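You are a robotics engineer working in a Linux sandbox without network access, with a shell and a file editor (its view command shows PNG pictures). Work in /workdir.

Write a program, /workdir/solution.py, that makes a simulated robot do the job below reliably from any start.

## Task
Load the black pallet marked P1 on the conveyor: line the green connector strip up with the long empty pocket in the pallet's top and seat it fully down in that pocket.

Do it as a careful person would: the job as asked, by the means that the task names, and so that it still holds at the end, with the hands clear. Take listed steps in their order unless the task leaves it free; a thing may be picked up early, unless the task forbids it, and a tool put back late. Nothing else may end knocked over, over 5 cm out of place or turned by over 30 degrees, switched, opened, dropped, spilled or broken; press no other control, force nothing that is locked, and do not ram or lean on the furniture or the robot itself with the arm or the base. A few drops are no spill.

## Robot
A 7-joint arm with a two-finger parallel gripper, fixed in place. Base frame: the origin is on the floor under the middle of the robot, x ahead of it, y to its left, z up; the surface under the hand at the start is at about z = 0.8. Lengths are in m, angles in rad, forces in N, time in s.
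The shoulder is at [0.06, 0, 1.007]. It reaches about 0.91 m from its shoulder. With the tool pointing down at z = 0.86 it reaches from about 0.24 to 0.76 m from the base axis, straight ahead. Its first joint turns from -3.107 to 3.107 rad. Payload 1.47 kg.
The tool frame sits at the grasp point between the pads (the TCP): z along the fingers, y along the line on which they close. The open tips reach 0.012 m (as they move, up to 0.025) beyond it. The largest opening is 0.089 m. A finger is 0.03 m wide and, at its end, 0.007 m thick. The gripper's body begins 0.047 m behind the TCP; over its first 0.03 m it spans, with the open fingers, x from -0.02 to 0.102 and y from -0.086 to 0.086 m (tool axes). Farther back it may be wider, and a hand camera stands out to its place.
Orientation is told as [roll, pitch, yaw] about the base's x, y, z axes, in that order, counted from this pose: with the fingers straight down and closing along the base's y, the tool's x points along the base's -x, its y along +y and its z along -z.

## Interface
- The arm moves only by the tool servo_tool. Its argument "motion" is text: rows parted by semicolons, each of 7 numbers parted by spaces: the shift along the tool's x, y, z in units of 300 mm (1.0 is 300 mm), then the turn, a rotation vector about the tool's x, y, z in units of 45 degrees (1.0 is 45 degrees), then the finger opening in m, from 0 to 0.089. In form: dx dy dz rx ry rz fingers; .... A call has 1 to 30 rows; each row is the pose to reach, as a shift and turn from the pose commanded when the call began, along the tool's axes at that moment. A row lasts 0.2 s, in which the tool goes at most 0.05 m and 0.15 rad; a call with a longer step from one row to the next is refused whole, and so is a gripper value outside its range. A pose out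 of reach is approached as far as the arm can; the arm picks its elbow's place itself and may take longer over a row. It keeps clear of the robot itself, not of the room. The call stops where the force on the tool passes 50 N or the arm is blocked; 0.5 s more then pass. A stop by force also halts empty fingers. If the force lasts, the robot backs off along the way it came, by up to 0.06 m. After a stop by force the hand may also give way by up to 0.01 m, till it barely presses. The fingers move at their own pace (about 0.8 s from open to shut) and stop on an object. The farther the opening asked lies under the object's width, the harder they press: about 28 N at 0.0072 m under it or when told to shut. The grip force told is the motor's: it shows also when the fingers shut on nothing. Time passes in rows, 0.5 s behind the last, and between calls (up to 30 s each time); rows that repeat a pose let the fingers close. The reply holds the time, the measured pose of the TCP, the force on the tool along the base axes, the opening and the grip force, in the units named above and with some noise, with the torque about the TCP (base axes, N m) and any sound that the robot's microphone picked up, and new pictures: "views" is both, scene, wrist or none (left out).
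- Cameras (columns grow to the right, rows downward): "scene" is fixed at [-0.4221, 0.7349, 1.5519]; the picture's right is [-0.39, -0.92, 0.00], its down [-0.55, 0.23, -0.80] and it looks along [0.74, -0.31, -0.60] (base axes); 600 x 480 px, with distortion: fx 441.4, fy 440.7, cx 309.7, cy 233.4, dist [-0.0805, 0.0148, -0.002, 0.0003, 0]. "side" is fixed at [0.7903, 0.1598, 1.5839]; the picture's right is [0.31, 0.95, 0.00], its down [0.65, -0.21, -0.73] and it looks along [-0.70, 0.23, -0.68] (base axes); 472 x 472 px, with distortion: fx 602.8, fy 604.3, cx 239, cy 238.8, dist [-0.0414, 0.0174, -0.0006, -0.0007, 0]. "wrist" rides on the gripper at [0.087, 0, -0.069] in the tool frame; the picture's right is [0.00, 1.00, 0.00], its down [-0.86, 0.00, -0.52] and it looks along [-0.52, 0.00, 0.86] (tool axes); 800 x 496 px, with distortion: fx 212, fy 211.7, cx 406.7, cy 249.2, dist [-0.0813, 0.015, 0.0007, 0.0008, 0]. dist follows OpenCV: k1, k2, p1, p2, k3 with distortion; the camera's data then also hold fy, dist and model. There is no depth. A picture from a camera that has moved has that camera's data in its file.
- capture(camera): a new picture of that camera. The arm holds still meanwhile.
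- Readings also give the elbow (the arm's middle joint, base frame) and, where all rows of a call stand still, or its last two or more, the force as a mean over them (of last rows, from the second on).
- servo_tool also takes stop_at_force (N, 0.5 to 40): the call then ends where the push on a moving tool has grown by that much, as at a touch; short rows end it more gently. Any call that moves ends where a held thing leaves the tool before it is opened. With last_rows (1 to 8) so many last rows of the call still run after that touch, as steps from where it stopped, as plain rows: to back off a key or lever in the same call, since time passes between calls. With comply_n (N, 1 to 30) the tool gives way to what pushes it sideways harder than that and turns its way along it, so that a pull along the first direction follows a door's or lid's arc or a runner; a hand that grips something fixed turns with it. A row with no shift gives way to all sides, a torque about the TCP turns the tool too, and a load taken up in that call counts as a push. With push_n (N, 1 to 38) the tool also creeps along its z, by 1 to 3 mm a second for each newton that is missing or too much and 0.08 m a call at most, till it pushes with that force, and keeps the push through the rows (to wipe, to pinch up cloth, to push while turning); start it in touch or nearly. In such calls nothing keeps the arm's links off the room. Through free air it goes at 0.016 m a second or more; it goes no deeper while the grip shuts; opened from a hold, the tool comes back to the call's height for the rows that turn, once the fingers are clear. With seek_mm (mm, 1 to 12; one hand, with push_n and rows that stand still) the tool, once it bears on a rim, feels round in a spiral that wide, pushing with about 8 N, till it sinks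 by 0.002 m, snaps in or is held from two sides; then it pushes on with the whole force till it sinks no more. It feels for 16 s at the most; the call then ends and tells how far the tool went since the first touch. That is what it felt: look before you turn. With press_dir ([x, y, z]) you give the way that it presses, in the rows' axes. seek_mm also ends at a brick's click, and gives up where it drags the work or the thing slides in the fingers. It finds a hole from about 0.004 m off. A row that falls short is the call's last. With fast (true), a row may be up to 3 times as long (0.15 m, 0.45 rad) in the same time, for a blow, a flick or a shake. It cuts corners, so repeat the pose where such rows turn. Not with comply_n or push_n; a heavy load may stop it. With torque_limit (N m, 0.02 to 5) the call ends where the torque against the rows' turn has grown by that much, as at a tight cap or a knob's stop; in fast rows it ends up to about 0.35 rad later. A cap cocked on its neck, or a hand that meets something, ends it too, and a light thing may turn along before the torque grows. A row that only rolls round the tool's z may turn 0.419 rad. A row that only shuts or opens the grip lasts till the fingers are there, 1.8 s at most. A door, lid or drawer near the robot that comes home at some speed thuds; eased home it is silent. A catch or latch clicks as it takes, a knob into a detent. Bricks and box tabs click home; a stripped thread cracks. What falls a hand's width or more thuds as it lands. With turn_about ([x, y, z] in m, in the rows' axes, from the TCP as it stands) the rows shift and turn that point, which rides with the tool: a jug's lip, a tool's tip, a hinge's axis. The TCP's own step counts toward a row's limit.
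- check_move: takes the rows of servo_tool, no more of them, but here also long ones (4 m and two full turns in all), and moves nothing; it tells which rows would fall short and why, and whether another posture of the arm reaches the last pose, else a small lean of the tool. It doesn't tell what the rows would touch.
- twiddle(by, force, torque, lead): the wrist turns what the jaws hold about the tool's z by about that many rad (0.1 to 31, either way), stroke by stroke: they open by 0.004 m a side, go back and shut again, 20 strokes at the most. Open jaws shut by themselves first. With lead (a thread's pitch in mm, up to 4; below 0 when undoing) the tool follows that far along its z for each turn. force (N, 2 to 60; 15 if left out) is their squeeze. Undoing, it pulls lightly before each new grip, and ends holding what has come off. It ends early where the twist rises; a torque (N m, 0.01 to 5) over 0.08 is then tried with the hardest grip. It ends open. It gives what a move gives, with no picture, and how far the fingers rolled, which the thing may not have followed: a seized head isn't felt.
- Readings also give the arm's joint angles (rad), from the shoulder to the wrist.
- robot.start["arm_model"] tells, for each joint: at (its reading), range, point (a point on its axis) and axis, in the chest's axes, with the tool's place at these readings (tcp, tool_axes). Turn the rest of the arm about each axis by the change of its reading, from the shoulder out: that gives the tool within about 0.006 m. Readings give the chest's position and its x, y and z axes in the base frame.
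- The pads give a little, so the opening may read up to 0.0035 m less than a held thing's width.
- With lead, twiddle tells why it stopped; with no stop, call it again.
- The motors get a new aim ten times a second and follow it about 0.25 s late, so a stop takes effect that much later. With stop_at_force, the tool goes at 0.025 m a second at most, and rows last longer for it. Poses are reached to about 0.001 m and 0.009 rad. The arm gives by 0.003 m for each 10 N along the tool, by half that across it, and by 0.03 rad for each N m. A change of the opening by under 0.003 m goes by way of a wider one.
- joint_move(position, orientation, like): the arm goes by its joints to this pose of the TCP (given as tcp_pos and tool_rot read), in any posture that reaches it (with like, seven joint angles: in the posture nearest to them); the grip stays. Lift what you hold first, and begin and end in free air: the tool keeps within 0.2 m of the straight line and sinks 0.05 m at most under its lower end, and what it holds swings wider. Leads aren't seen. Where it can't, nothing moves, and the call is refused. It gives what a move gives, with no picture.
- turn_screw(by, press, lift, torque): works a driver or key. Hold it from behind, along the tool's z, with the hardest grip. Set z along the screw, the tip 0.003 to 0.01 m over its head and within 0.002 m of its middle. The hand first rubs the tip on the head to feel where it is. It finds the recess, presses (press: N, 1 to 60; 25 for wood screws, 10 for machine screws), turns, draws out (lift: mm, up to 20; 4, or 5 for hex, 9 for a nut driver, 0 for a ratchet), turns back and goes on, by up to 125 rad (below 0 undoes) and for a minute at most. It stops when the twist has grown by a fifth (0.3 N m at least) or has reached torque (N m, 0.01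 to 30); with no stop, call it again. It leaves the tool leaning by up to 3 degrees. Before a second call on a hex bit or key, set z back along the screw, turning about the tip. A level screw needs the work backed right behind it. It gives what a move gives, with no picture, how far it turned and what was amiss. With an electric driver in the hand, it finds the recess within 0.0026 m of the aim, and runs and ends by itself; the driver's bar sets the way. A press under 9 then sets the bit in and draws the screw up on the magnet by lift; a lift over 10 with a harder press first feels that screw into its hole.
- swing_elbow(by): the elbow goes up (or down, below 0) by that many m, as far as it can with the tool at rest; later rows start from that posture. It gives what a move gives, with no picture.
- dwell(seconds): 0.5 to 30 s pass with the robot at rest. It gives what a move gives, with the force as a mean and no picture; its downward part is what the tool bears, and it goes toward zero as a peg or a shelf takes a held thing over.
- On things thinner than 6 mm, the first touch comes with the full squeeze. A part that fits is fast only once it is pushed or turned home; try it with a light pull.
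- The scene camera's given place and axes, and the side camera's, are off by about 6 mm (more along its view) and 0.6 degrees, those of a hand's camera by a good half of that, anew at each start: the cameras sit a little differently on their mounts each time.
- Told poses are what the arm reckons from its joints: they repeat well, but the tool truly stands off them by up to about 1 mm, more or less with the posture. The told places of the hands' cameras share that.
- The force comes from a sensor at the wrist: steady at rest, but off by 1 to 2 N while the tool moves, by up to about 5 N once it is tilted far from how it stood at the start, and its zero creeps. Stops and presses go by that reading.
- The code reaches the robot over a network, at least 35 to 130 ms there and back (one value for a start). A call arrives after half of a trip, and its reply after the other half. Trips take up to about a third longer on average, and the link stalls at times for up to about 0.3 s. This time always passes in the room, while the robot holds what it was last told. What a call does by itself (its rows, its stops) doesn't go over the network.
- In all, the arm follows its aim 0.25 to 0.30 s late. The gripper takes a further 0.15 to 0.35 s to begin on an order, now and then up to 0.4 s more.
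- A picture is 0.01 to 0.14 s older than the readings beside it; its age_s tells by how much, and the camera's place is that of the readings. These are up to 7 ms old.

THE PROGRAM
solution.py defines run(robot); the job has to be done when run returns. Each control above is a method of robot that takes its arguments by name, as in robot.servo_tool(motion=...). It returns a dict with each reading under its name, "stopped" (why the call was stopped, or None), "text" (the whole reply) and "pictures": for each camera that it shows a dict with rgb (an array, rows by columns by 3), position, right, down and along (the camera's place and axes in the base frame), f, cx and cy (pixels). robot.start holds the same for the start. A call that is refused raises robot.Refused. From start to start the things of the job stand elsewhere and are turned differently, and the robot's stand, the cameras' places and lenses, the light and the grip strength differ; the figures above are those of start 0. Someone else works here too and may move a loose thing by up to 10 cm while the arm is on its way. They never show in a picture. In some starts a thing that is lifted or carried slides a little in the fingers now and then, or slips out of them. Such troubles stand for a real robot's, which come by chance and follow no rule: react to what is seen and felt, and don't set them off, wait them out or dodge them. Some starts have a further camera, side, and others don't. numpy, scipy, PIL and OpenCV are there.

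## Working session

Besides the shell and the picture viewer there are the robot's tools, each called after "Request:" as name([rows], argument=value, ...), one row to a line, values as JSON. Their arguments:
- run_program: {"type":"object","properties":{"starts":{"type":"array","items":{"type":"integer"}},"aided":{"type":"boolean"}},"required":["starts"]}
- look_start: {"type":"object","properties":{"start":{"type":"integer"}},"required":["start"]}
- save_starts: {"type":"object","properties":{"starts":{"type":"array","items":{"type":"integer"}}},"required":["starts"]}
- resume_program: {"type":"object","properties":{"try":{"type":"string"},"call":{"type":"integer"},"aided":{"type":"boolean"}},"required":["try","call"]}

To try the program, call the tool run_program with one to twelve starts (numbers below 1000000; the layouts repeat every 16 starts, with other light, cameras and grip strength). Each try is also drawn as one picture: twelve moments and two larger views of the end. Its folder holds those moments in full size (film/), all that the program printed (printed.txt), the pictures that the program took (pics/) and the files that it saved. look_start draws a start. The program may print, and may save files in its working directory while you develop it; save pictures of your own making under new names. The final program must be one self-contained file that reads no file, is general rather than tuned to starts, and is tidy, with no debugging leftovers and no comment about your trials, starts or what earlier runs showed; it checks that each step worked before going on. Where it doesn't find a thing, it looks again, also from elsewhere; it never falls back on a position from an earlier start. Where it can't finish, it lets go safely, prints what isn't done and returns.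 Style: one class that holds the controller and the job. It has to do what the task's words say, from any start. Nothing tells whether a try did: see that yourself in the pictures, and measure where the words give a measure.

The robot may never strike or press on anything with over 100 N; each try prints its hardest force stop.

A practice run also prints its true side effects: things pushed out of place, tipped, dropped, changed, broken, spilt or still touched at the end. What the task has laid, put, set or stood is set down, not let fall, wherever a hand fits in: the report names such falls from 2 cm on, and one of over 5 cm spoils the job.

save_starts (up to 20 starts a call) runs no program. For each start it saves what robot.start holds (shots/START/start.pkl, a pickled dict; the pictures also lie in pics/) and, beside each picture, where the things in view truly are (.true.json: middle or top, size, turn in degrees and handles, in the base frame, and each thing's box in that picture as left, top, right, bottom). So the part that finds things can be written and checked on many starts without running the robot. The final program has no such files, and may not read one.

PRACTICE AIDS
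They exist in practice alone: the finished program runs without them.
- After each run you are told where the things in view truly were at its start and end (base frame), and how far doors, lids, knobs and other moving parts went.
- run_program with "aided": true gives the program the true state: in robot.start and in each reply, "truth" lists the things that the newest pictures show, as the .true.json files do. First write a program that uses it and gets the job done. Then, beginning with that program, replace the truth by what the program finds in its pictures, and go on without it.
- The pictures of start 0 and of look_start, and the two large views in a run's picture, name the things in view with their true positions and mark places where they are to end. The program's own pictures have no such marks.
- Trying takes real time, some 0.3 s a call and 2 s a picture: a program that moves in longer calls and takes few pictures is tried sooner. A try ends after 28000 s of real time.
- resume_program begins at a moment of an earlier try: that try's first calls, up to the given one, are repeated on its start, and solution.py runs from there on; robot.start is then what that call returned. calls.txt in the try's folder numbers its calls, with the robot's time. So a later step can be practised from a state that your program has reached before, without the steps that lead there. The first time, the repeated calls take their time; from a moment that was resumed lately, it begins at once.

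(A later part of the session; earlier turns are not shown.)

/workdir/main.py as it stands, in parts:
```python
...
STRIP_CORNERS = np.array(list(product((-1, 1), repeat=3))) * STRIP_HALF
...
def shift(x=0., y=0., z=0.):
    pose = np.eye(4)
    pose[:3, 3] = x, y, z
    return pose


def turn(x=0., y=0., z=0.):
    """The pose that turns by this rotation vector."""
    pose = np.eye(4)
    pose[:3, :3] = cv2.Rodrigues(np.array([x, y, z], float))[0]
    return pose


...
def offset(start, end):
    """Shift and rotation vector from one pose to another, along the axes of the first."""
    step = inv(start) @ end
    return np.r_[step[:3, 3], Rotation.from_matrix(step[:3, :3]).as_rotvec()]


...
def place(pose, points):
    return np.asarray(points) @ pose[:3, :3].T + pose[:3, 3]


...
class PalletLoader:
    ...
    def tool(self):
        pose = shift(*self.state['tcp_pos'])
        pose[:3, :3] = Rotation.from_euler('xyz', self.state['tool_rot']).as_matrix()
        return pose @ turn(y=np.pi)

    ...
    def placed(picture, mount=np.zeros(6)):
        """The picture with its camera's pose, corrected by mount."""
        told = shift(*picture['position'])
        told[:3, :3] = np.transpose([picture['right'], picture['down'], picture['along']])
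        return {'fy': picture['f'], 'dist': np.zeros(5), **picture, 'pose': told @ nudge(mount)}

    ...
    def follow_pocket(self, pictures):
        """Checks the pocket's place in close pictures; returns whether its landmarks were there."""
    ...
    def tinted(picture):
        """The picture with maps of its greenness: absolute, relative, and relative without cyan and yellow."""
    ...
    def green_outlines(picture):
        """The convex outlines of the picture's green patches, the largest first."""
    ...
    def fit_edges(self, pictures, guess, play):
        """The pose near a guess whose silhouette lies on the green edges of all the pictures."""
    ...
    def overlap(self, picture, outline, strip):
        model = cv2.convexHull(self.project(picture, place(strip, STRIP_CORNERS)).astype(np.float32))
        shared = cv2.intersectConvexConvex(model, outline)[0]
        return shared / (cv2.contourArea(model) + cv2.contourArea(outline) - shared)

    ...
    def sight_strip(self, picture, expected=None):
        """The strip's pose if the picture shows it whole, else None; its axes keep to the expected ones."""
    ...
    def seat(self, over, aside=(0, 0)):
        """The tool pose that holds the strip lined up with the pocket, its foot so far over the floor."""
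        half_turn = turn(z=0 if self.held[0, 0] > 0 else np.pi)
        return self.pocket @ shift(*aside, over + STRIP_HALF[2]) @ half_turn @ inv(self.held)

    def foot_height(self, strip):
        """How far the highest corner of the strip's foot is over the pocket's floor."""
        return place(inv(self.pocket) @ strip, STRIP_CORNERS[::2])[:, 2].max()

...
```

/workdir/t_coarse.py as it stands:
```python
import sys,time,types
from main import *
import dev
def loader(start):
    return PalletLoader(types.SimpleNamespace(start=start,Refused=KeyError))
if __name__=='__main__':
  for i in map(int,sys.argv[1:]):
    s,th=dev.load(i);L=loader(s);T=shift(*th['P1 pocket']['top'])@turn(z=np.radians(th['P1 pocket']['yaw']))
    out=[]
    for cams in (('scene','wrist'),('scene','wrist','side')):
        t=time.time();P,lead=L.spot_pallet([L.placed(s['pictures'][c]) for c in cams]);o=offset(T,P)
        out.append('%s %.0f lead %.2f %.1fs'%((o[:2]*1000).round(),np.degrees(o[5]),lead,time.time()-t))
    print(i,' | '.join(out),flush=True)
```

```bash
cd /workdir; for d in runs/007*; do echo $d; cat $d/trace.txt; done
```

```text
runs/007_start32
find_pallet calls 2-13 t 26 -> True strip [-0.089   0.4674  0.807 ] yaw 72.6 tilt 0 q [ 0.7  0.2 -0.1  1.7  0.4  1.4 -0.3]
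find_strip calls 14-14 t 26 ->  strip [-0.089   0.4674  0.807 ] yaw 72.6 tilt 0 q [ 0.7  0.2 -0.1  1.7  0.4  1.4 -0.3]
 pick calls 19-23 t 44 -> None strip [-0.0897  0.4667  0.867 ] yaw 71.6 tilt 0 q [ 1.4  0.7  0.3  1.2 -0.2  1.2 -0.3]
carry calls 25-26 t 50 -> None strip [-0.0436 -0.001   1.013 ] yaw -0.4 tilt 0 q [ 0.8  0.1 -0.1  1.8  0.   1.3  0. ]
insert calls 27-38 t 62 -> None strip [ 0.0002 -0.0005  0.987 ] yaw 0.6 tilt 0 q [ 0.9  0.2 -0.2  1.5  0.   1.4 -0. ]
find_strip calls 40-40 t 64 ->  strip [ 0.0002 -0.0005  0.987 ] yaw 0.6 tilt 0 q [ 0.9  0.2 -0.2  1.5  0.   1.4 -0. ]
seated calls 41-46 t 72 -> True strip [ 0.0002 -0.0005  0.987 ] yaw 0.6 tilt 0 q [ 0.8  0.1 -0.1  1.7  0.   1.3 -0.9]
runs/007_start33
find_pallet calls 2-13 t 26 -> True strip [0.0117 0.3062 0.807 ] yaw -55.4 tilt 0 q [0.8 0.3 0.1 1.6 0.4 1.3 0. ]
find_strip calls 14-14 t 26 ->  strip [0.0117 0.3062 0.807 ] yaw -55.4 tilt 0 q [0.8 0.3 0.1 1.6 0.4 1.3 0. ]
 slide calls 17-20 t 41 -> None strip [-0.0487  0.255   0.807 ] yaw -78.4 tilt 0 q [ 1.3  0.9  0.2  1.  -0.2  0.9  0.1]
find_strip calls 23-23 t 44 ->  strip [-0.0487  0.255   0.807 ] yaw -78.4 tilt 0 q [ 1.3  0.8  0.2  1.1 -0.2  1.   0.1]
 pick calls 26-30 t 54 -> None strip [-0.0487  0.255   0.866 ] yaw -78.4 tilt 0 q [ 1.2  0.9  0.4  1.  -0.3  1.3 -1. ]
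carry calls 32-33 t 61 -> None strip [-0.0434 -0.001   1.012 ] yaw 0.6 tilt 0 q [ 1.   0.3  0.   1.4 -0.   1.4  0.3]
insert calls 34-43 t 72 -> None strip [ 0.0012 -0.0006  0.987 ] yaw -0.4 tilt 0 q [1.  0.5 0.  1.1 0.  1.6 0.2]
find_strip calls 45-45 t 73 ->  strip [ 0.0012 -0.0006  0.987 ] yaw -0.4 tilt 0 q [1.  0.5 0.  1.1 0.  1.6 0.2]
seated calls 46-51 t 81 -> False strip [ 0.0012 -0.0006  0.987 ] yaw -0.4 tilt 0 q [ 0.9  0.4  0.2  1.4 -0.1  1.4 -0.6]
 pick calls 54-58 t 92 -> None strip [-0.0059 -0.0006  1.047 ] yaw -0.4 tilt 0 q [ 1.   0.3  0.1  1.4 -0.1  1.3  0.3]
carry calls 60-61 t 94 -> None strip [-0.0448 -0.0024  1.01  ] yaw -0.4 tilt 9 q [ 1.   0.3  0.1  1.4 -0.   1.4  0.3]
insert calls 62-83 t 115 -> None strip [ 0.0019 -0.0013  0.987 ] yaw -0.4 tilt 0 q [ 1.   0.3  0.1  1.4 -0.1  1.3  0.3]
find_strip calls 85-85 t 117 ->  strip [ 0.0019 -0.0013  0.987 ] yaw -0.4 tilt 0 q [ 1.   0.3  0.1  1.4 -0.1  1.3  0.3]
seated calls 86-91 t 125 -> True strip [ 0.0019 -0.0013  0.987 ] yaw -0.4 tilt 0 q [ 0.8  0.4  0.2  1.4 -0.1  1.4 -0.5]
runs/007_start34
find_pallet calls 2-13 t 28 -> True strip [0.0397 0.3884 0.807 ] yaw 80.1 tilt 0 q [-0.6  1.  -0.6  0.4  0.8  2.1 -0.8]
find_strip calls 14-14 t 28 ->  strip [0.0397 0.3884 0.807 ] yaw 80.1 tilt 0 q [-0.6  1.  -0.6  0.4  0.8  2.1 -0.8]
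 slide calls 17-21 t 47 -> None strip [-0.0342  0.3363  0.807 ] yaw 79.1 tilt 0 q [ 0.2  0.  -0.5  2.4  0.9  0.7 -1.8]
find_strip calls 24-24 t 50 ->  strip [-0.0342  0.3363  0.807 ] yaw 79.1 tilt 0 q [ 0.2 -0.  -0.5  2.4  0.9  0.7 -1.7]
 pick calls 27-31 t 59 -> None strip [-0.0352  0.3363  0.868 ] yaw 79.1 tilt 0 q [ 0.3  0.2 -0.4  2.1  0.1  0.9 -1.5]
   ! call 33 carry/travel ['stopped in row 17: the held thing left the tool; the commanded pose is now the measured one']
carry calls 33-33 t 63 -> RAISE the strip slipped out of the fingers strip [-0.066   0.2072  0.807 ] yaw -3.9 tilt 0 q [ 0.2  0.1 -0.6  1.8  0.1  1.3 -0.4]
find_strip calls 36-36 t 66 ->  strip [-0.066   0.2072  0.807 ] yaw -3.9 tilt 0 q [ 0.2  0.1 -0.6  1.7  0.1  1.3 -0.4]
 pick calls 39-43 t 75 -> None strip [-0.066   0.2072  0.868 ] yaw -3.9 tilt 0 q [ 0.2  0.1 -0.5  2.1  0.1  0.9 -0.3]
carry calls 45-46 t 80 -> None strip [-0.0417  0.0003  1.012 ] yaw 0.1 tilt 1 q [-0.1  0.5 -0.7  1.3  0.3  1.5 -0.8]
insert calls 47-54 t 89 -> None strip [-0.0007 -0.0007  0.987 ] yaw 0.1 tilt 0 q [-0.3  0.7 -0.6  0.9  0.4  1.7 -0.7]
find_strip calls 56-56 t 91 ->  strip [-0.0007 -0.0007  0.987 ] yaw 0.1 tilt 0 q [-0.3  0.7 -0.6  0.9  0.4  1.7 -0.7]
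seated calls 57-62 t 99 -> True strip [-0.0007 -0.0007  0.987 ] yaw 0.1 tilt 0 q [-0.4  0.6 -0.5  1.   0.3  1.5 -1.6]
runs/007_start47
find_pallet calls 2-13 t 25 -> True strip [-0.2589  0.138   0.807 ] yaw 83.0 tilt 0 q [ 0.7  0.5  0.1  1.2  0.3  1.4 -0. ]
find_strip calls 14-16 t 32 ->  strip [-0.2589  0.138   0.807 ] yaw 83.0 tilt 0 q [ 1.3  0.6  0.2  0.9 -0.1  1.6  0.6]
 pick calls 19-22 t 40 -> RAISE the strip was not between the fingers strip [-0.2589  0.138   0.807 ] yaw 83.0 tilt 0 q [ 1.   0.1  0.3  2.2 -0.   0.9 -0.9]
find_strip calls 23-23 t 40 ->  strip [-0.2589  0.138   0.807 ] yaw 83.0 tilt 0 q [ 1.   0.1  0.3  2.2 -0.   0.9 -0.9]
 pick calls 26-30 t 48 -> None strip [-0.2581  0.1373  0.867 ] yaw 83.0 tilt 0 q [ 1.   0.1  0.4  2.2 -0.   0.9 -0.9]
carry calls 32-33 t 54 -> None strip [-0.0616  0.0001  1.013 ] yaw -0.0 tilt 1 q [ 0.9  0.5  0.   1.2 -0.   1.5  0.2]
carry calls 35-36 t 56 -> None strip [-0.0623  0.0008  1.013 ] yaw -0.0 tilt 1 q [ 0.9  0.5  0.   1.2 -0.   1.5  0.2]
carry calls 38-39 t 57 -> None strip [-0.0616  0.0001  1.014 ] yaw -0.0 tilt 1 q [ 0.9  0.5  0.   1.2 -0.   1.5  0.2]
carry calls 41-42 t 58 -> None strip [-0.0616  0.0001  1.013 ] yaw -0.0 tilt 1 q [ 0.9  0.5  0.   1.2 -0.   1.5  0.2]
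carry calls 44-45 t 60 -> None strip [-0.0609 -0.0006  1.013 ] yaw -0.0 tilt 1 q [ 0.9  0.5  0.   1.2 -0.   1.5  0.2]
carry calls 47-48 t 61 -> None strip [-0.0616  0.0001  1.013 ] yaw -0.0 tilt 1 q [ 0.9  0.5  0.   1.2 -0.   1.5  0.2]
carry calls 50-51 t 62 -> None strip [-0.0616  0.0001  1.013 ] yaw -0.0 tilt 1 q [ 0.9  0.5  0.   1.2 -0.   1.5  0.2]
carry calls 53-54 t 64 -> None strip [-0.0616  0.0001  1.014 ] yaw -0.0 tilt 1 q [ 0.9  0.5  0.   1.2 -0.   1.5  0.2]
carry calls 56-57 t 65 -> None strip [-0.0616  0.0001  1.013 ] yaw -0.0 tilt 1 q [ 0.9  0.5  0.   1.2 -0.   1.5  0.2]
carry calls 59-60 t 66 -> None strip [-0.0616  0.0001  1.014 ] yaw -0.0 tilt 1 q [ 0.9  0.5  0.   1.2 -0.   1.5  0.2]
carry calls 62-63 t 68 -> None strip [-0.0616  0.0001  1.014 ] yaw -0.0 tilt 1 q [ 0.9  0.5  0.   1.2 -0.   1.5  0.2]
carry calls 65-66 t 69 -> None strip [-0.0616  0.0001  1.013 ] yaw -0.0 tilt 1 q [ 0.9  0.5  0.   1.2 -0.   1.5  0.2]
carry calls 68-69 t 70 -> None strip [-0.0616  0.0001  1.013 ] yaw -0.0 tilt 1 q [ 0.9  0.5  0.   1.2 -0.   1.5  0.2]
carry calls 71-72 t 72 -> None strip [-0.0616  0.0001  1.013 ] yaw -0.0 tilt 1 q [ 0.9  0.5  0.   1.2 -0.   1.5  0.2]
carry calls 74-75 t 73 -> None strip [-0.0616  0.0001  1.014 ] yaw -0.0 tilt 1 q [ 0.9  0.5  0.   1.2 -0.   1.5  0.2]
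carry calls 77-78 t 74 -> None strip [-0.0616  0.0001  1.013 ] yaw -0.0 tilt 1 q [ 0.9  0.5  0.   1.2 -0.   1.5  0.2]
carry calls 80-81 t 76 -> None strip [-0.0616  0.0001  1.014 ] yaw -0.0 tilt 1 q [ 0.9  0.5  0.   1.2 -0.   1.5  0.2]
carry calls 83-84 t 77 -> None strip [-0.0609 -0.0006  1.013 ] yaw -0.0 tilt 1 q [ 0.9  0.5  0.   1.2 -0.   1.5  0.2]
carry calls 86-87 t 78 -> None strip [-0.0616  0.0001  1.014 ] yaw -0.0 tilt 1 q [ 0.9  0.5  0.   1.2 -0.   1.5  0.2]
carry calls 89-90 t 80 -> None strip [-0.0616  0.0001  1.013 ] yaw -0.0 tilt 1 q [ 0.9  0.5  0.   1.2 -0.   1.5  0.2]
carry calls 92-93 t 81 -> None strip [-0.0616  0.0001  1.013 ] yaw -0.0 tilt 1 q [ 0.9  0.5  0.   1.2 -0.   1.5  0.2]
carry calls 95-96 t 82 -> None strip [-0.0609 -0.0006  1.013 ] yaw -0.0 tilt 1 q [ 0.9  0.5  0.   1.2 -0.   1.5  0.2]
set_down calls 97-101 t 92 -> None strip [-0.1386  0.2596  0.807 ] yaw -0.0 tilt 0 q [ 1.3  0.6  0.1  1.4 -0.1  1.1  0.7]
```

```bash
cd /workdir; cat > replay.py <<'E'
import sys,pickle,glob
from t_coarse import *
np.set_printoptions(suppress=True,linewidth=220)
def load(d):
    st,log=pickle.load(open(f'runs/{d}/log.pkl','rb'));return loader(st),log
def truth(e):
    S=[t for t in e['reply'].get('truth',[]) if t['name']=='connector strip']
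    return S[0] if S else None
def use(L,e):
    L.state=e['state'];L.mount=e['mount'];L.pocket=e['pocket'];L.held=e['held']
    return L.placed(e['reply']['pictures']['wrist'],L.mount)
if __name__=='__main__':
    L,log=load(sys.argv[1]);a,b=map(int,sys.argv[2:4]);seat=[]
    for k,e in enumerate(log,1):
        if not a<=k<=b: continue
        if e['kind']!='capture':
            L.state=e['state'];r=e['reply']
            print(k,'/'.join(e['stack']),(offset(e['pocket'],L.tool())[:3]*1000).round(1),r['force'],r['ft_torque'],r['width'],(r['stopped'] or '')[:50]);continue
        pic=use(L,e);S=truth(e)
        if S is None: print(k,'no truth');continue
        G=shift(*S['centre'])@turn(z=np.radians(S['yaw']))
        if (pic['pose'][:3,3]-G[:3,3])@G[:3,0]<0: G=G@turn(z=np.pi)
        E=L.sight_strip(pic,G if L.held is None else L.tool()@L.held)
        if E is None: print(k,'   none');continue
        if E[:3,0]@G[:3,0]<0: E=E@turn(z=np.pi)
        o=offset(G,E);tp=L.tinted(pic);p=offset(L.pocket,E)
        print(k,'   see',(o[:3]*1000).round(1),np.degrees(o[3:]).round(1),'tilt',S['tilt'],'iou %.2f'%L.overlap(tp,L.green_outlines(tp)[0],E),'| pocket',(p[:3]*1000).round(1),np.degrees(p[3:]).round(1),'foot %.1f'%(L.foot_height(E)*1000),S['foot_top_z'])
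        if 'seated' in e['stack']:
            seat.append(tp)
            if len(seat)==3:
                L.follow_pocket(seat);E=L.fit_edges(seat,E,[.005,.005,.005,.1,.1,.1]);print('  FOOT',(place(inv(L.pocket)@E,STRIP_CORNERS[::2])*1000).round(1).tolist());seat=[]
E
python replay.py 007_start47 16 23; python replay.py 007_start33 35 91 | cut -c1-190
```

```text
16    see [ 0.2 -0.3  0.4] [-0.  -0.1 -0.8] tilt 0 iou 0.92 | pocket [-258.6  138.1 -171.7] [ 0.  -0.1 82.2] foot -179.1 [0.8, 0.815]
17 fetch/travel [-256.7  153.2  -88.7] [0.2, 0.0, -0.3] [-0.01, 0.03, 0.01] 0.046 
18    see [ 0.  -0.2  0.2] [ 0.  -0.3  0.6] tilt 0 iou 0.96 | pocket [-258.6  138.  -172. ] [ 0.2 -0.2 83.5] foot -179.2 [0.8, 0.815]
19 fetch/pick/straight [-256.7  154.3 -129.4] [0.2, 0.1, -0.4] [-0.02, 0.03, 0.0] 0.046 
20 fetch/pick/straight [-256.7  153.6 -149.1] [0.1, 0.1, 0.0] [-0.01, 0.01, 0.01] 0.046 
21    none
22 fetch/pick/straight [-258.1  153.1  -89.6] [0.5, -0.3, -0.5] [0.04, 0.07, 0.0] 0.046 
23    see [-0.1 -0.3  0.1] [-0.  -0.3  0.4] tilt 0 iou 0.95 | pocket [-258.5  137.9 -172. ] [ 0.2 -0.3 83.4] foot -179.2 [0.8, 0.815]
35    see [-0.   0.7 -0. ] [-0.3 -0.   0.4] tilt 1 iou 0.95 | pocket [-0.4  0.1 27.9] [-0.3 -0.  -0.1] foot 20.5 [1.0, 1.016]
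36 insert/straight [-0.8 -0.8 39.3] [0.3, -0.3, 0.1] [0.06, 0.05, 0.01] 0.0299 
37    see [ 0.2  1.2 -0. ] [-0.2 -0.   0.4] tilt 1 iou 0.95 | pocket [-0.2 -0.6 14.9] [-0.2 -0.   0.1] foot 7.5 [0.987, 1.002]
38 insert/straight [-0.8 -0.4 38.9] [0.3, -0.3, -0.3] [0.05, 0.04, 0.01] 0.0299 
39    see [ 0.2  0.6 -0.1] [0.3 0.  0.9] tilt 1 iou 0.94 | pocket [ 0.2 -0.1 15.8] [ 0.3  0.  -0.3] foot 8.4 [0.988, 1.004]
40 insert/straight [-0.7  0.3 30.9] [0.2, -0.3, 0.9] [0.05, 0.01, 0.01] 0.0299 stopped in row 13: the force on the tool changed b
41    see [-1.   0.9  0.5] [ 0.6 -0.9  0.2] tilt 1 iou 0.94 | pocket [-0.1  0.6  8.4] [ 0.6 -0.9 -0. ] foot 1.7 [0.98, 0.995]
42 insert/release/set_fingers [-0.7  0.2 30.9] [0.2, -0.2, 0.2] [0.04, 0.03, 0.01] 0.0439 
43 insert/release/straight [-0.6 -0.7 75.2] [0.3, -0.2, 0.1] [0.03, 0.06, 0.01] 0.0439 
44 set_fingers [-0.6 -0.7 75.2] [0.2, -0.3, 0.1] [0.04, 0.03, 0.0] 0.046 
45    see [-2.9  0.8  3. ] [ 0.5 -6.9  0.4] tilt 0 iou 0.91 | pocket [-2.   0.5  9.9] [ 0.5 -6.9  0.2] foot 7.9 [0.98, 0.995]
46 seated/travel [-40.5   0.8  60.3] [-0.2, 0.0, 0.2] [0.0, -0.02, 0.02] 0.046 
47    see [-1.1  0.9  0.8] [-1.3 -1.6  0.3] tilt 0 iou 0.94 | pocket [-0.2  0.5  7.8] [-1.3 -1.6  0. ] foot 1.8 [0.98, 0.995]
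48 seated/travel [-29.8  34.6  59.6] [0.2, -0.1, 0.2] [0.02, 0.03, 0.0] 0.046 
49    see [-0.9  1.4  0.2] [-0.6  0.1  0.4] tilt 0 iou 0.94 | pocket [0.  1.  7.1] [-0.6  0.1  0.2] foot -0.1 [0.98, 0.995]
50 seated/travel [-30.3 -34.5  60.3] [0.1, -0.3, 0.3] [0.05, 0.01, 0.0] 0.046 
51    see [-0.4  0.7 -0.4] [-4.1  2.3 -0.3] tilt 0 iou 0.94 | pocket [0.5 0.4 6.6] [-4.1  2.3 -0.6] foot 1.9 [0.98, 0.995]
  FOOT [[-43.4, -14.7, 0.6], [-43.4, 15.3, -0.1], [44.6, -14.9, 1.8], [44.6, 15.1, 1.0]]
52 fetch/travel [-15.6  -0.8  92.6] [0.2, -0.1, 0.1] [0.03, 0.04, 0.02] 0.046 
53    see [-1.1  0.7  2. ] [-0.4 -3.1  0.2] tilt 0 iou 0.92 | pocket [0.1 0.1 9. ] [-0.4 -3.1 -0.1] foot 4.0 [0.98, 0.995]
54 fetch/pick/straight [-4.   0.4 53.1] [0.0, -0.4, 0.3] [0.07, 0.0, 0.02] 0.046 
55 fetch/pick/straight [-3.5  0.6 31.8] [0.4, -0.3, 0.3] [0.06, 0.06, 0.01] 0.046 
56    see [-2.5  1.1  1.5] [ 1.1 -4.   0.5] tilt 0 iou 0.94 | pocket [-1.3  0.4  8.5] [ 1.1 -4.   0.2] foot 4.3 [0.98, 0.995]
57 fetch/pick/set_fingers [-3.4  0.7 32.1] [0.4, -0.6, 0.2] [0.08, 0.05, 0.02] 0.0299 
58 fetch/pick/straight [-9.5  1.  91.7] [0.3, -0.3, -0.4] [0.07, 0.03, 0.02] 0.0299 
59    see [0.2 1.4 0.1] [-0.7 -0.4  0.5] tilt 0 iou 0.95 | pocket [-5.6  0.7 67.1] [-0.7 -0.4  0.1] foot 60.1 [1.04, 1.055]
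60 carry/travel [-45.4  -0.9  55. ] [0.2, -0.3, -0.2] [0.05, 0.04, 0.01] 0.0299 
61    see [-0.4  1.5  0.4] [-0.3  8.2  0.6] tilt 9 iou 0.93 | pocket [-45.2  -1.   30.4] [-0.2  8.2  0.3] foot 29.3 [0.996, 1.024]
62 insert/travel [-3.1  0.4 52.3] [0.1, -0.4, -0.1] [0.05, 0.01, 0.02] 0.0299 
63    see [-0.7  0.8  0.7] [-1.1 -0.2  0.8] tilt 1 iou 0.94 | pocket [ 0.6  0.2 27.7] [-1.1 -0.2  0.4] foot 20.7 [1.0, 1.015]
64 insert/straight [-4.5  0.1 40.3] [0.2, -0.1, 0.2] [0.02, 0.04, 0.0] 0.0299 
65    see [-0.6  0.9  0.2] [ 0.7 -0.3  0.3] tilt 2 iou 0.93 | pocket [-0.8  0.4 15.2] [ 0.7 -0.3  0.1] foot 8.1 [0.987, 1.004]
66 insert/straight [-3.2 -0.2 40.6] [0.0, -0.5, -0.1] [0.07, 0.01, 0.0] 0.0299 
67    see [-0.3  1.2 -0.2] [-0.1  0.1  0.3] tilt 2 iou 0.93 | pocket [ 0.2  0.  15.8] [-0.1  0.1 -0. ] foot 8.4 [0.987, 1.004]
68 insert/straight [-3.  -0.2 32.9] [-0.3, -0.7, 1.5] [0.11, -0.07, -0.01] 0.0299 stopped in row 13: the force on the tool changed b
69    see [-2.5  1.2  0.4] [ 1.3 -3.7  0.5] tilt 1 iou 0.90 | pocket [-1.7 -0.1  8.4] [ 1.3 -3.7  0.2] foot 4.1 [0.98, 0.996]
70 insert/straight [-3.3 -0.5 40. ] [0.0, -0.2, 0.0] [0.03, 0.02, 0.01] 0.0299 
71    see [-0.3  1.1  0.4] [ 0.3 -0.4  0.3] tilt 1 iou 0.93 | pocket [ 0.4 -0.3 15.4] [ 0.3 -0.4  0. ] foot 8.3 [0.987, 1.004]
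72 insert/straight [-2.9  0.  33. ] [0.1, -0.4, 1.6] [0.08, -0.04, 0.01] 0.0299 stopped in row 12: the force on the tool changed b
73    see [-2.7  1.3  0.5] [ 1.2 -3.4  0.5] tilt 1 iou 0.90 | pocket [-2.1 -0.1  8.5] [ 1.2 -3.4  0.3] foot 3.9 [0.98, 0.996]
74 insert/straight [-3.8 -0.2 39.6] [0.2, -0.4, -0.1] [0.06, 0.04, 0.01] 0.0299 
75    see [-0.7  1.2  0.2] [-0.2  0.1  0.2] tilt 1 iou 0.93 | pocket [-0.1 -0.1 15.1] [-0.2  0.1  0. ] foot 7.8 [0.987, 1.003]
76 insert/straight [-1.5 -0.2 40.8] [0.1, -0.4, 0.0] [0.06, 0.03, 0.01] 0.0299 
77    see [0.2 1.1 0.2] [-0.5  0.4  0.3] tilt 2 iou 0.93 | pocket [ 2.  -0.2 16.1] [-0.5  0.4  0. ] foot 9.1 [0.988, 1.005]
78 insert/straight [-2.5 -0.3 39.7] [0.0, -0.3, 0.0] [0.06, 0.01, 0.01] 0.0299 
79    see [-0.3  0.6  0.4] [ 0.1 -0.   0.2] tilt 2 iou 0.93 | pocket [ 1.2 -0.  15.3] [ 0.1 -0.  -0. ] foot 7.8 [0.987, 1.004]
80 insert/straight [-1.9 -0.3 32.8] [0.1, -0.3, 1.1] [0.05, 0.02, 0.01] 0.0299 stopped in row 12: the force on the tool changed b
81    see [-0.8  1.4  1. ] [ 0.  -1.5  0.1] tilt 2 iou 0.92 | pocket [ 1.6 -0.1  8.8] [ 0.  -1.5 -0.1] foot 2.5 [0.98, 0.996]
82 insert/release/set_fingers [-1.9 -0.3 32.8] [0.0, -0.2, 0.0] [0.03, 0.0, 0.0] 0.0439 
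83 insert/release/straight [-7.1 -1.  76.7] [0.2, -0.3, 0.0] [0.05, 0.04, 0.01] 0.0439 
84 set_fingers [-7.  -1.1 77.4] [0.3, -0.4, 0.5] [0.07, 0.05, 0.02] 0.046 
85    see [-1.2  1.2  3.8] [-0.6 -5.4  0.1] tilt 0 iou 0.93 | pocket [ 1.1 -0.3 10.6] [-0.6 -5.4 -0.1] foot 7.5 [0.98, 0.995]
86 seated/travel [-40.4   0.7  59.8] [0.3, -0.4, 0.2] [0.06, 0.07, 0.01] 0.046 
87    see [-0.7  1.3  0.9] [-1.5 -1.8  0.2] tilt 0 iou 0.94 | pocket [ 1.6 -0.2  7.8] [-1.5 -1.8 -0. ] foot 2.1 [0.98, 0.995]
88 seated/travel [-29.1  34.3  60.2] [0.2, -0.1, 0.2] [0.01, 0.05, -0.01] 0.046 
89    see [-0.6  1.6 -0. ] [-0.7  0.7  0.5] tilt 0 iou 0.94 | pocket [1.7 0.1 6.8] [-0.7  0.7  0.3] foot 0.1 [0.98, 0.995]
90 seated/travel [-29.6 -35.3  59.6] [0.0, -0.1, 0.1] [0.01, 0.0, 0.0] 0.046 
91    see [-0.5  0.9 -0. ] [-3.8  1.8 -0.3] tilt 0 iou 0.94 | pocket [ 1.8 -0.5  6.8] [-3.8  1.9 -0.5] foot 1.7 [0.98, 0.995]
  FOOT [[-42.6, -15.0, 0.5], [-42.5, 14.9, -0.4], [45.4, -15.4, 1.6], [45.5, 14.6, 0.7]]
```

```bash
cd /workdir && ls && wc -l main.py && sed -n 1,330p main.py
```

```text
base_explore.py
cal004.pkl
collect.py
dev.py
main.py
pics
replay.py
runs
shots
solution.py
start0
t_coarse.py
t_plan.py
t_vis.py
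tools_list.py
tracer.py
vis0.py
vis1.py
vis2.py
vis3.py
vis4.py
vis5.py
847 main.py
"""Seats the green connector strip in the long pocket of pallet P1.

Poses are 4 x 4 matrices in the base frame. The station frame stands on the floor under the
pocket: u runs along the conveyor, away from the robot, and v towards the P1 label.
The strip's frame has x along its length and z out of its labelled face.
"""
from itertools import product

import cv2
import numpy as np
from numpy.linalg import inv, norm
from scipy.ndimage import map_coordinates
from scipy.optimize import least_squares
from scipy.spatial.transform import Rotation

TABLE = .8
PALLET_TOP = .98
RIM_HEIGHT = .004
STRIP_HALF = np.array([.044, .015, .0075])
STRIP_CORNERS = np.array(list(product((-1, 1), repeat=3))) * STRIP_HALF
FINGERTIP = .024        # beyond the TCP
GRIP_HEIGHT = .006      # of the fingertips over the strip's foot, so that they clear the rim
OPEN = .046
CLEAR_SPOT = (-.14, .26)

# Things to keep off, as boxes in the station frame: u, u, v, v, z, z.
OBSTACLES = np.array([
    [.101, 2., .09, 2., .8, 2.],            # guard wall
    [.089, .13, .085, .155, .8, 2.],        # its post
    [.05, .12, .08, .17, 1.3, 1.7],         # its handle
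    [.082, .3, -.065, .1, 1.14, 1.31],      # inspection camera
    [.078, .12, .06, .13, .97, 1.3],        # its cable
    [-.28, 2., -.2, .075, .867, .945],      # conveyor
    [-.28, 2., -.2, .082, .915, .945],      # its belt
    [-.28, -.2, -.2, .083, .867, .945],     # its pulley
    [-.18, -.14, -.2, .076, .8, .87],       # its leg
    [-.25, -.2, -.05, .065, .94, .99],      # its end stop
    [-.085, .075, -.06, .07, .94, .975],    # pallet
    [-.2, -.08, -.41, -.23, .8, 1.1],       # press
    [-.125, -.08, -.35, -.3, .8, 1.23]])    # its lever

# The pallet's top, seen from the middle of the pocket.
PLATE = np.array([(-.0622, -.053), (.0668, -.053), (.0668, .062), (-.0622, .062)])
SCREWS = np.array(list(product((-.0556, .0602), (-.0439, .0539))))
SOCKET = np.array([.0602, .0034])
OVAL = np.array([.0014, -.0379])
LABEL = np.array([-.00035, .0442])
RIM_INNER, RIM_OUTER = np.array([.0455, .0166]), np.array([.0485, .0201])
QUADRANTS = np.array([(1, -1), (1, 1), (-1, 1), (-1, -1)])
LANDMARKS = ([(*at, .0055, .0055) for at in (*SCREWS, SOCKET)]      # middle and half size
             + [(side * .0264, OVAL[1], .014, .011) for side in (-1, 1)]
             + [(*LABEL, .011, .008)]
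             + [(*sign * (.038, .012), .014, .012) for sign in QUADRANTS])


def shift(x=0., y=0., z=0.):
    pose = np.eye(4)
    pose[:3, 3] = x, y, z
    return pose


def turn(x=0., y=0., z=0.):
    """The pose that turns by this rotation vector."""
    pose = np.eye(4)
    pose[:3, :3] = cv2.Rodrigues(np.array([x, y, z], float))[0]
    return pose


def nudge(vector):
    return shift(*vector[:3]) @ turn(*vector[3:6])


def offset(start, end):
    """Shift and rotation vector from one pose to another, along the axes of the first."""
    step = inv(start) @ end
    return np.r_[step[:3, 3], Rotation.from_matrix(step[:3, :3]).as_rotvec()]


def near(first, second, metres, radians):
    step = offset(first, second)
    return norm(step[:3]) < metres and norm(step[3:]) < radians


def place(pose, points):
    return np.asarray(points) @ pose[:3, :3].T + pose[:3, 3]


def wrap(angle):
    return (angle + np.pi) % (2 * np.pi) - np.pi


def blur(image, sigma):
    return cv2.GaussianBlur(image, (0, 0), sigma)


class PalletLoader:
    """Finds pallet and strip, seats the strip and checks it. A step that fails raises RuntimeError."""

    def __init__(self, robot):
        self.robot = robot
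        self.state = robot.start
        self.opening = min(robot.start['width'], .089)
        self.start_pose = self.tool()
        self.mount = np.zeros(6)    # correction of the wrist camera's told pose
        self.station = None
        self.pocket = None          # the middle of the pocket's floor
        self.held = None            # the strip in the tool frame, while it is gripped

    # ---- The arm

    def tool(self):
        pose = shift(*self.state['tcp_pos'])
        pose[:3, :3] = Rotation.from_euler('xyz', self.state['tool_rot']).as_matrix()
        return pose @ turn(y=np.pi)

    def at(self, u, v, z, heading=0., pitch=0., roll=0.):
        """A tool pose in the station; heading is the way the hand camera stands out."""
        return self.station @ shift(u, v, z) @ turn(z=heading) @ turn(x=np.pi + roll) @ turn(y=pitch)

    def forward(self, angles):
        """The tool pose and each joint's point and axis at these joint angles."""
        start = self.robot.start
        model = start['arm_model']
        pose, points, axes = np.eye(4), [], []
        for change, point, axis in zip(angles - model['at'], model['point'], model['axis']):
            point = start['chest position'] + np.dot(point, start['chest axes'])
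            axis = np.dot(axis, start['chest axes'])
            points.append(place(pose, point))
            axes.append(pose[:3, :3] @ axis)
            pose = pose @ shift(*point) @ turn(*axis * change) @ shift(*-point)
        return pose @ self.start_pose, np.array(points), np.array(axes)

    def posture(self, target):
        """Joint angles for a tool pose with the elbow straight above the arm, or None."""
        azimuth = np.arctan2(target[1, 3], target[0, 3])
        heading = np.arctan2(target[1, 0] + target[0, 1], target[0, 0] - target[1, 1])
        angles = np.array([azimuth, .5, 0, 1.4, 0, 1.3, azimuth - heading])
        for _ in range(20):
            pose, points, axes = self.forward(angles)
            error = (offset(pose, target).reshape(2, 3) @ pose[:3, :3].T).ravel()
            if norm(error) < 5e-4:
                angles[6] = wrap(angles[6])
                return angles
            jacobian = np.c_[np.cross(axes, pose[:3, 3] - points), axes].T
            jacobian[:, 2] = 0
            step = jacobian.T @ np.linalg.solve(jacobian @ jacobian.T + 1e-5 * np.eye(6), error)
            angles = angles + step * min(1, .4 / abs(step).max())
        return None

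    def comfortable(self, angles):
        """Whether a posture keeps off the joint limits, the stretched elbow and the straight wrist."""
        return (angles is not None and angles[1] > -.7 and .5 < angles[3] < 2.9
                and abs(angles[4]) < 1.7 and .5 < angles[5] < 2.8 and abs(angles[6]) < 2.6)

    def hand_points(self, opening):
        """Points on the outline of the hand and of what it holds, in the tool frame."""
        pad, knuckle = opening / 2, .054 + .39 * opening
        outline = [(.015, pad + .007, FINGERTIP), (.015, pad + .015, .009), (.015, pad + .018, -.02),
                   (.008, knuckle, -.042), (.008, knuckle, -.065)]
        outline += [(.022, .052, z) for z in (-.047, -.075, -.1, -.17)]
        outline += [(x, y, z) for x, y in ((.045, 0), (.032, .032), (0, .045)) for z in (-.12, -.15, -.2)]
        points = [(a * x, b * y, z) for x, y, z in outline for a, b in QUADRANTS]
        camera_and_plug = [(.072, -.075), (.098, -.06), (.11, -.083), (.085, -.1), (.05, -.06),
                           (-.056, -.072), (-.056, -.095), (-.056, -.12)]
        points += [(x, y, z) for x, z in camera_and_plug for y in (-.017, .017)]
        return np.array(points) if self.held is None else np.r_[points, place(self.held, STRIP_CORNERS)]

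    def clearance(self, angles, opening):
        """The least distance of hand and forearm from the station, and their least height."""
        pose, joints, _ = self.forward(angles)
        hand = place(pose, self.hand_points(opening))
        arm = np.r_[np.linspace(joints[3], joints[5], 7), joints[6:]]
        radius = np.r_[np.zeros(len(hand)), np.full(len(arm), .065)]
        points = place(inv(self.station), np.r_[hand, arm])[:, None]
        gap = np.maximum(OBSTACLES[:, 0::2] - points, points - OBSTACLES[:, 1::2])
        distance = norm(np.maximum(gap, 0), axis=2) + np.minimum(gap.max(axis=2), 0)
        return (distance.min(axis=1) - radius).min(), (points[:, 0, 2] - radius).min()

    def reachable(self, pose, opening):
        angles = self.posture(pose)
        if not self.comfortable(angles):
            return False
        distance, height = self.clearance(angles, opening)
        return distance > .008 and height > TABLE - .002

    def free(self, first, last):
        """Whether the joints can go straight from one posture to another."""
        steps = int(abs(last - first).max() / .04) + 3
        room = np.array([self.clearance(angles, self.opening) for angles in np.linspace(first, last, steps)])
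        distance, height = np.minimum(room[0], room[-1])
        return room[:, 0].min() > min(distance - .002, .015) and room[:, 1].min() > height - .012

    def route(self, first, last):
        """Postures that lead round the station's obstacles from one posture to another."""
        if self.free(first, last):
            return [last]
        ends = [self.forward(angles)[0] for angles in (first, last)]
        spots = [self.at(*CLEAR_SPOT, z) for z in (.92, 1.06)] + [self.at(-.2, .1, 1.15)]
        turned = [shift(*spot[:3, 3] - end[:3, 3]) @ end for spot in spots for end in ends]
        backed = [move for end in ends for move in (end @ shift(z=-.06), shift(z=.1) @ end)]
        stops = [angles for angles in map(self.posture, backed + turned + spots)
                 if self.comfortable(angles) and self.clearance(angles, self.opening)[0] > .01]
        outward = [angles for angles in stops if self.free(first, angles)]
        inward = [angles for angles in stops if self.free(angles, last)]
        for a, b in sorted(product(outward, inward),
                           key=lambda via: norm(np.diff([first, *via, last], axis=0), axis=1).sum()):
            if self.free(a, b):
                return [a, b, last]
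        raise RuntimeError('there is no free way for the hand')

    def follow(self, poses, **options):
        """Moves through the poses, a row for each; returns whether the hand got to the last."""
        for first in range(0, len(poses), 30):
            part, origin = poses[first:first + 30], self.tool()
            rows = [[*offset(origin, pose) / np.repeat([.3, np.pi / 4], 3), self.opening] for pose in part]
            motion = ';'.join(' '.join(f'{value:.5f}' for value in row) for row in rows)
            self.state = self.robot.servo_tool(motion=motion, views='none', **options)
            if self.held is not None and self.state['width'] < .008:
                self.held = None
                raise RuntimeError('the strip slipped out of the fingers')
            if self.state['stopped'] or not near(self.tool(), part[-1], .008, .05):
                return False
        return True

    def travel(self, *targets):
        """Goes through free air to each of the targets in turn."""
        postures = [self.posture(pose) for pose in (self.tool(), *targets)]
        if any(angles is None for angles in postures):
            raise RuntimeError('a pose is out of reach')
        roll = self.state['joint angles'][6]
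        postures[0][6] = roll + wrap(postures[0][6] - roll)
        stops = postures[:1]
        for angles in postures[1:]:
            stops += self.route(stops[-1], angles)
        path = np.concatenate([np.linspace(a, b, 25) for a, b in zip(stops, stops[1:])])
        poses = [self.forward(angles)[0] for angles in path]
        steps = np.array([offset(a, b) for a, b in zip(poses, poses[1:])])
        rows = np.r_[0, np.cumsum(np.maximum(norm(steps[:, :3], axis=1) / .04, norm(steps[:, 3:], axis=1) / .12))]
        marks = np.linspace(0, rows[-1], int(rows[-1]) + 2)[1:]
        path = np.transpose([np.interp(marks, rows, joint) for joint in path.T])
        if not self.follow([self.forward(angles)[0] for angles in path] + [targets[-1]]):
            raise RuntimeError('the arm was stopped on its way')

    def straight(self, target, step=.015, **options):
        """A short straight move; returns whether the hand got there."""
        origin = self.tool()
        way = offset(origin, target)
        count = int(max(norm(way[:3]) / step, norm(way[3:]) / .06)) + 1
        return self.follow([origin @ nudge(way * (k + 1) / count) for k in range(count)], **options)

    def set_fingers(self, opening):
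        self.opening = opening
        self.follow([self.tool()] * 3)

    # ---- Pictures

    @staticmethod
    def placed(picture, mount=np.zeros(6)):
        """The picture with its camera's pose, corrected by mount."""
        told = shift(*picture['position'])
        told[:3, :3] = np.transpose([picture['right'], picture['down'], picture['along']])
        return {'fy': picture['f'], 'dist': np.zeros(5), **picture, 'pose': told @ nudge(mount)}

    def look(self):
        return self.placed(self.robot.capture(camera='wrist')['pictures']['wrist'], self.mount)

    def look_from(self, pose):
        self.travel(pose)
        return self.look()

    @staticmethod
    def project(picture, points):
        local = place(inv(picture['pose']), points)
        depth = np.maximum(local[..., 2], .2 * norm(local, axis=-1))
        x, y = local[..., 0] / depth, local[..., 1] / depth
        k1, k2, p1, p2, k3 = picture['dist']
        r2 = x * x + y * y
        gain = 1 + r2 * (k1 + r2 * (k2 + r2 * k3))
        column = x * gain + 2 * p1 * x * y + p2 * (r2 + 2 * x * x)
        row = y * gain + 2 * p2 * x * y + p1 * (r2 + 2 * y * y)
        return np.stack([picture['f'] * column + picture['cx'], picture['fy'] * row + picture['cy']], axis=-1)

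    @staticmethod
    def on_plane(picture, pixels, height):
        """Where the pixels' rays meet a level plane."""
        matrix = np.array([[picture['f'], 0, picture['cx']], [0, picture['fy'], picture['cy']], [0, 0, 1]])
        flat = cv2.undistortPoints(pixels.astype(float)[:, None], matrix, np.array(picture['dist'], float))[:, 0]
        rays = np.c_[flat, np.ones(len(flat))] @ picture['pose'][:3, :3].T
        eye = picture['pose'][:3, 3]
        return eye + rays * (height - eye[2]) / np.minimum(rays[:, 2:], -1e-3)

    @staticmethod
    def sample(image, pixels):
        return map_coordinates(image, [pixels[..., 1], pixels[..., 0]], order=1, mode='nearest')

    def plan_view(self, picture, frame, half, cell):
        """Log brightness on a rectangle of the frame's xy plane, and where the picture covers it."""
        x, y = np.meshgrid(*[np.arange(round(2 * side / cell) + 1) * cell - side for side in half * np.ones(2)])
        pixels = self.project(picture, place(frame, np.dstack([x, y, 0 * x]))).astype(np.float32)
        grey = np.log(picture['rgb'].astype(np.float32).mean(axis=2) + 25)
        covered = ((pixels > 0) & (pixels < grey.shape[::-1])).all(axis=2)
        return cv2.remap(grey, pixels, None, cv2.INTER_CUBIC, borderMode=cv2.BORDER_REPLICATE), covered

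    @staticmethod
    def edge_field(image, covered=None, sigma=.7):
        """The direction of edges, with their contrast evened out; covered is left out for a drawing."""
        smooth = blur(image, sigma)
        dx, dy = cv2.Sobel(smooth, cv2.CV_32F, 1, 0), cv2.Sobel(smooth, cv2.CV_32F, 0, 1)
        tensor = blur(np.dstack([dx * dx - dy * dy, 2 * dx * dy, dx * dx + dy * dy]), 1)
        energy = tensor[..., 2]
        noise = 2000. if covered is None or not covered.any() else 3 * float(np.median(energy[covered])) + 1e-6
        return tensor[..., :2] / np.sqrt((energy + noise) * (blur(energy, 4) + noise))[..., None]

    @staticmethod
    def best_match(field, pattern):
        """The pattern's offset from the field's middle in cells, and the match from 0 to 1."""
        scores = cv2.matchTemplate(field, pattern, cv2.TM_CCORR_NORMED)
        row, column = np.unravel_index(scores.argmax(), scores.shape)
        if not (0 < row < scores.shape[0] - 1 and 0 < column < scores.shape[1] - 1):
            return np.zeros(2), 0.
        fine = [(a - c) / (2 * (a - 2 * b + c) - 1e-9)
                for a, b, c in (scores[row, column - 1:column + 2], scores[row - 1:row + 2, column])]
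        return np.add([column, row], fine) - (np.array(scores.shape[::-1]) - 1) / 2, scores[row, column]

    # ---- Finding the pallet

    @staticmethod
    def draw_pallet(half, cell, eye=(0, 0, 9.), yaw=0., surround=170):
        """A plan view of the pallet's top as a camera at eye sees it."""
        size, fine = round(2 * half / cell) + 1, 4
```

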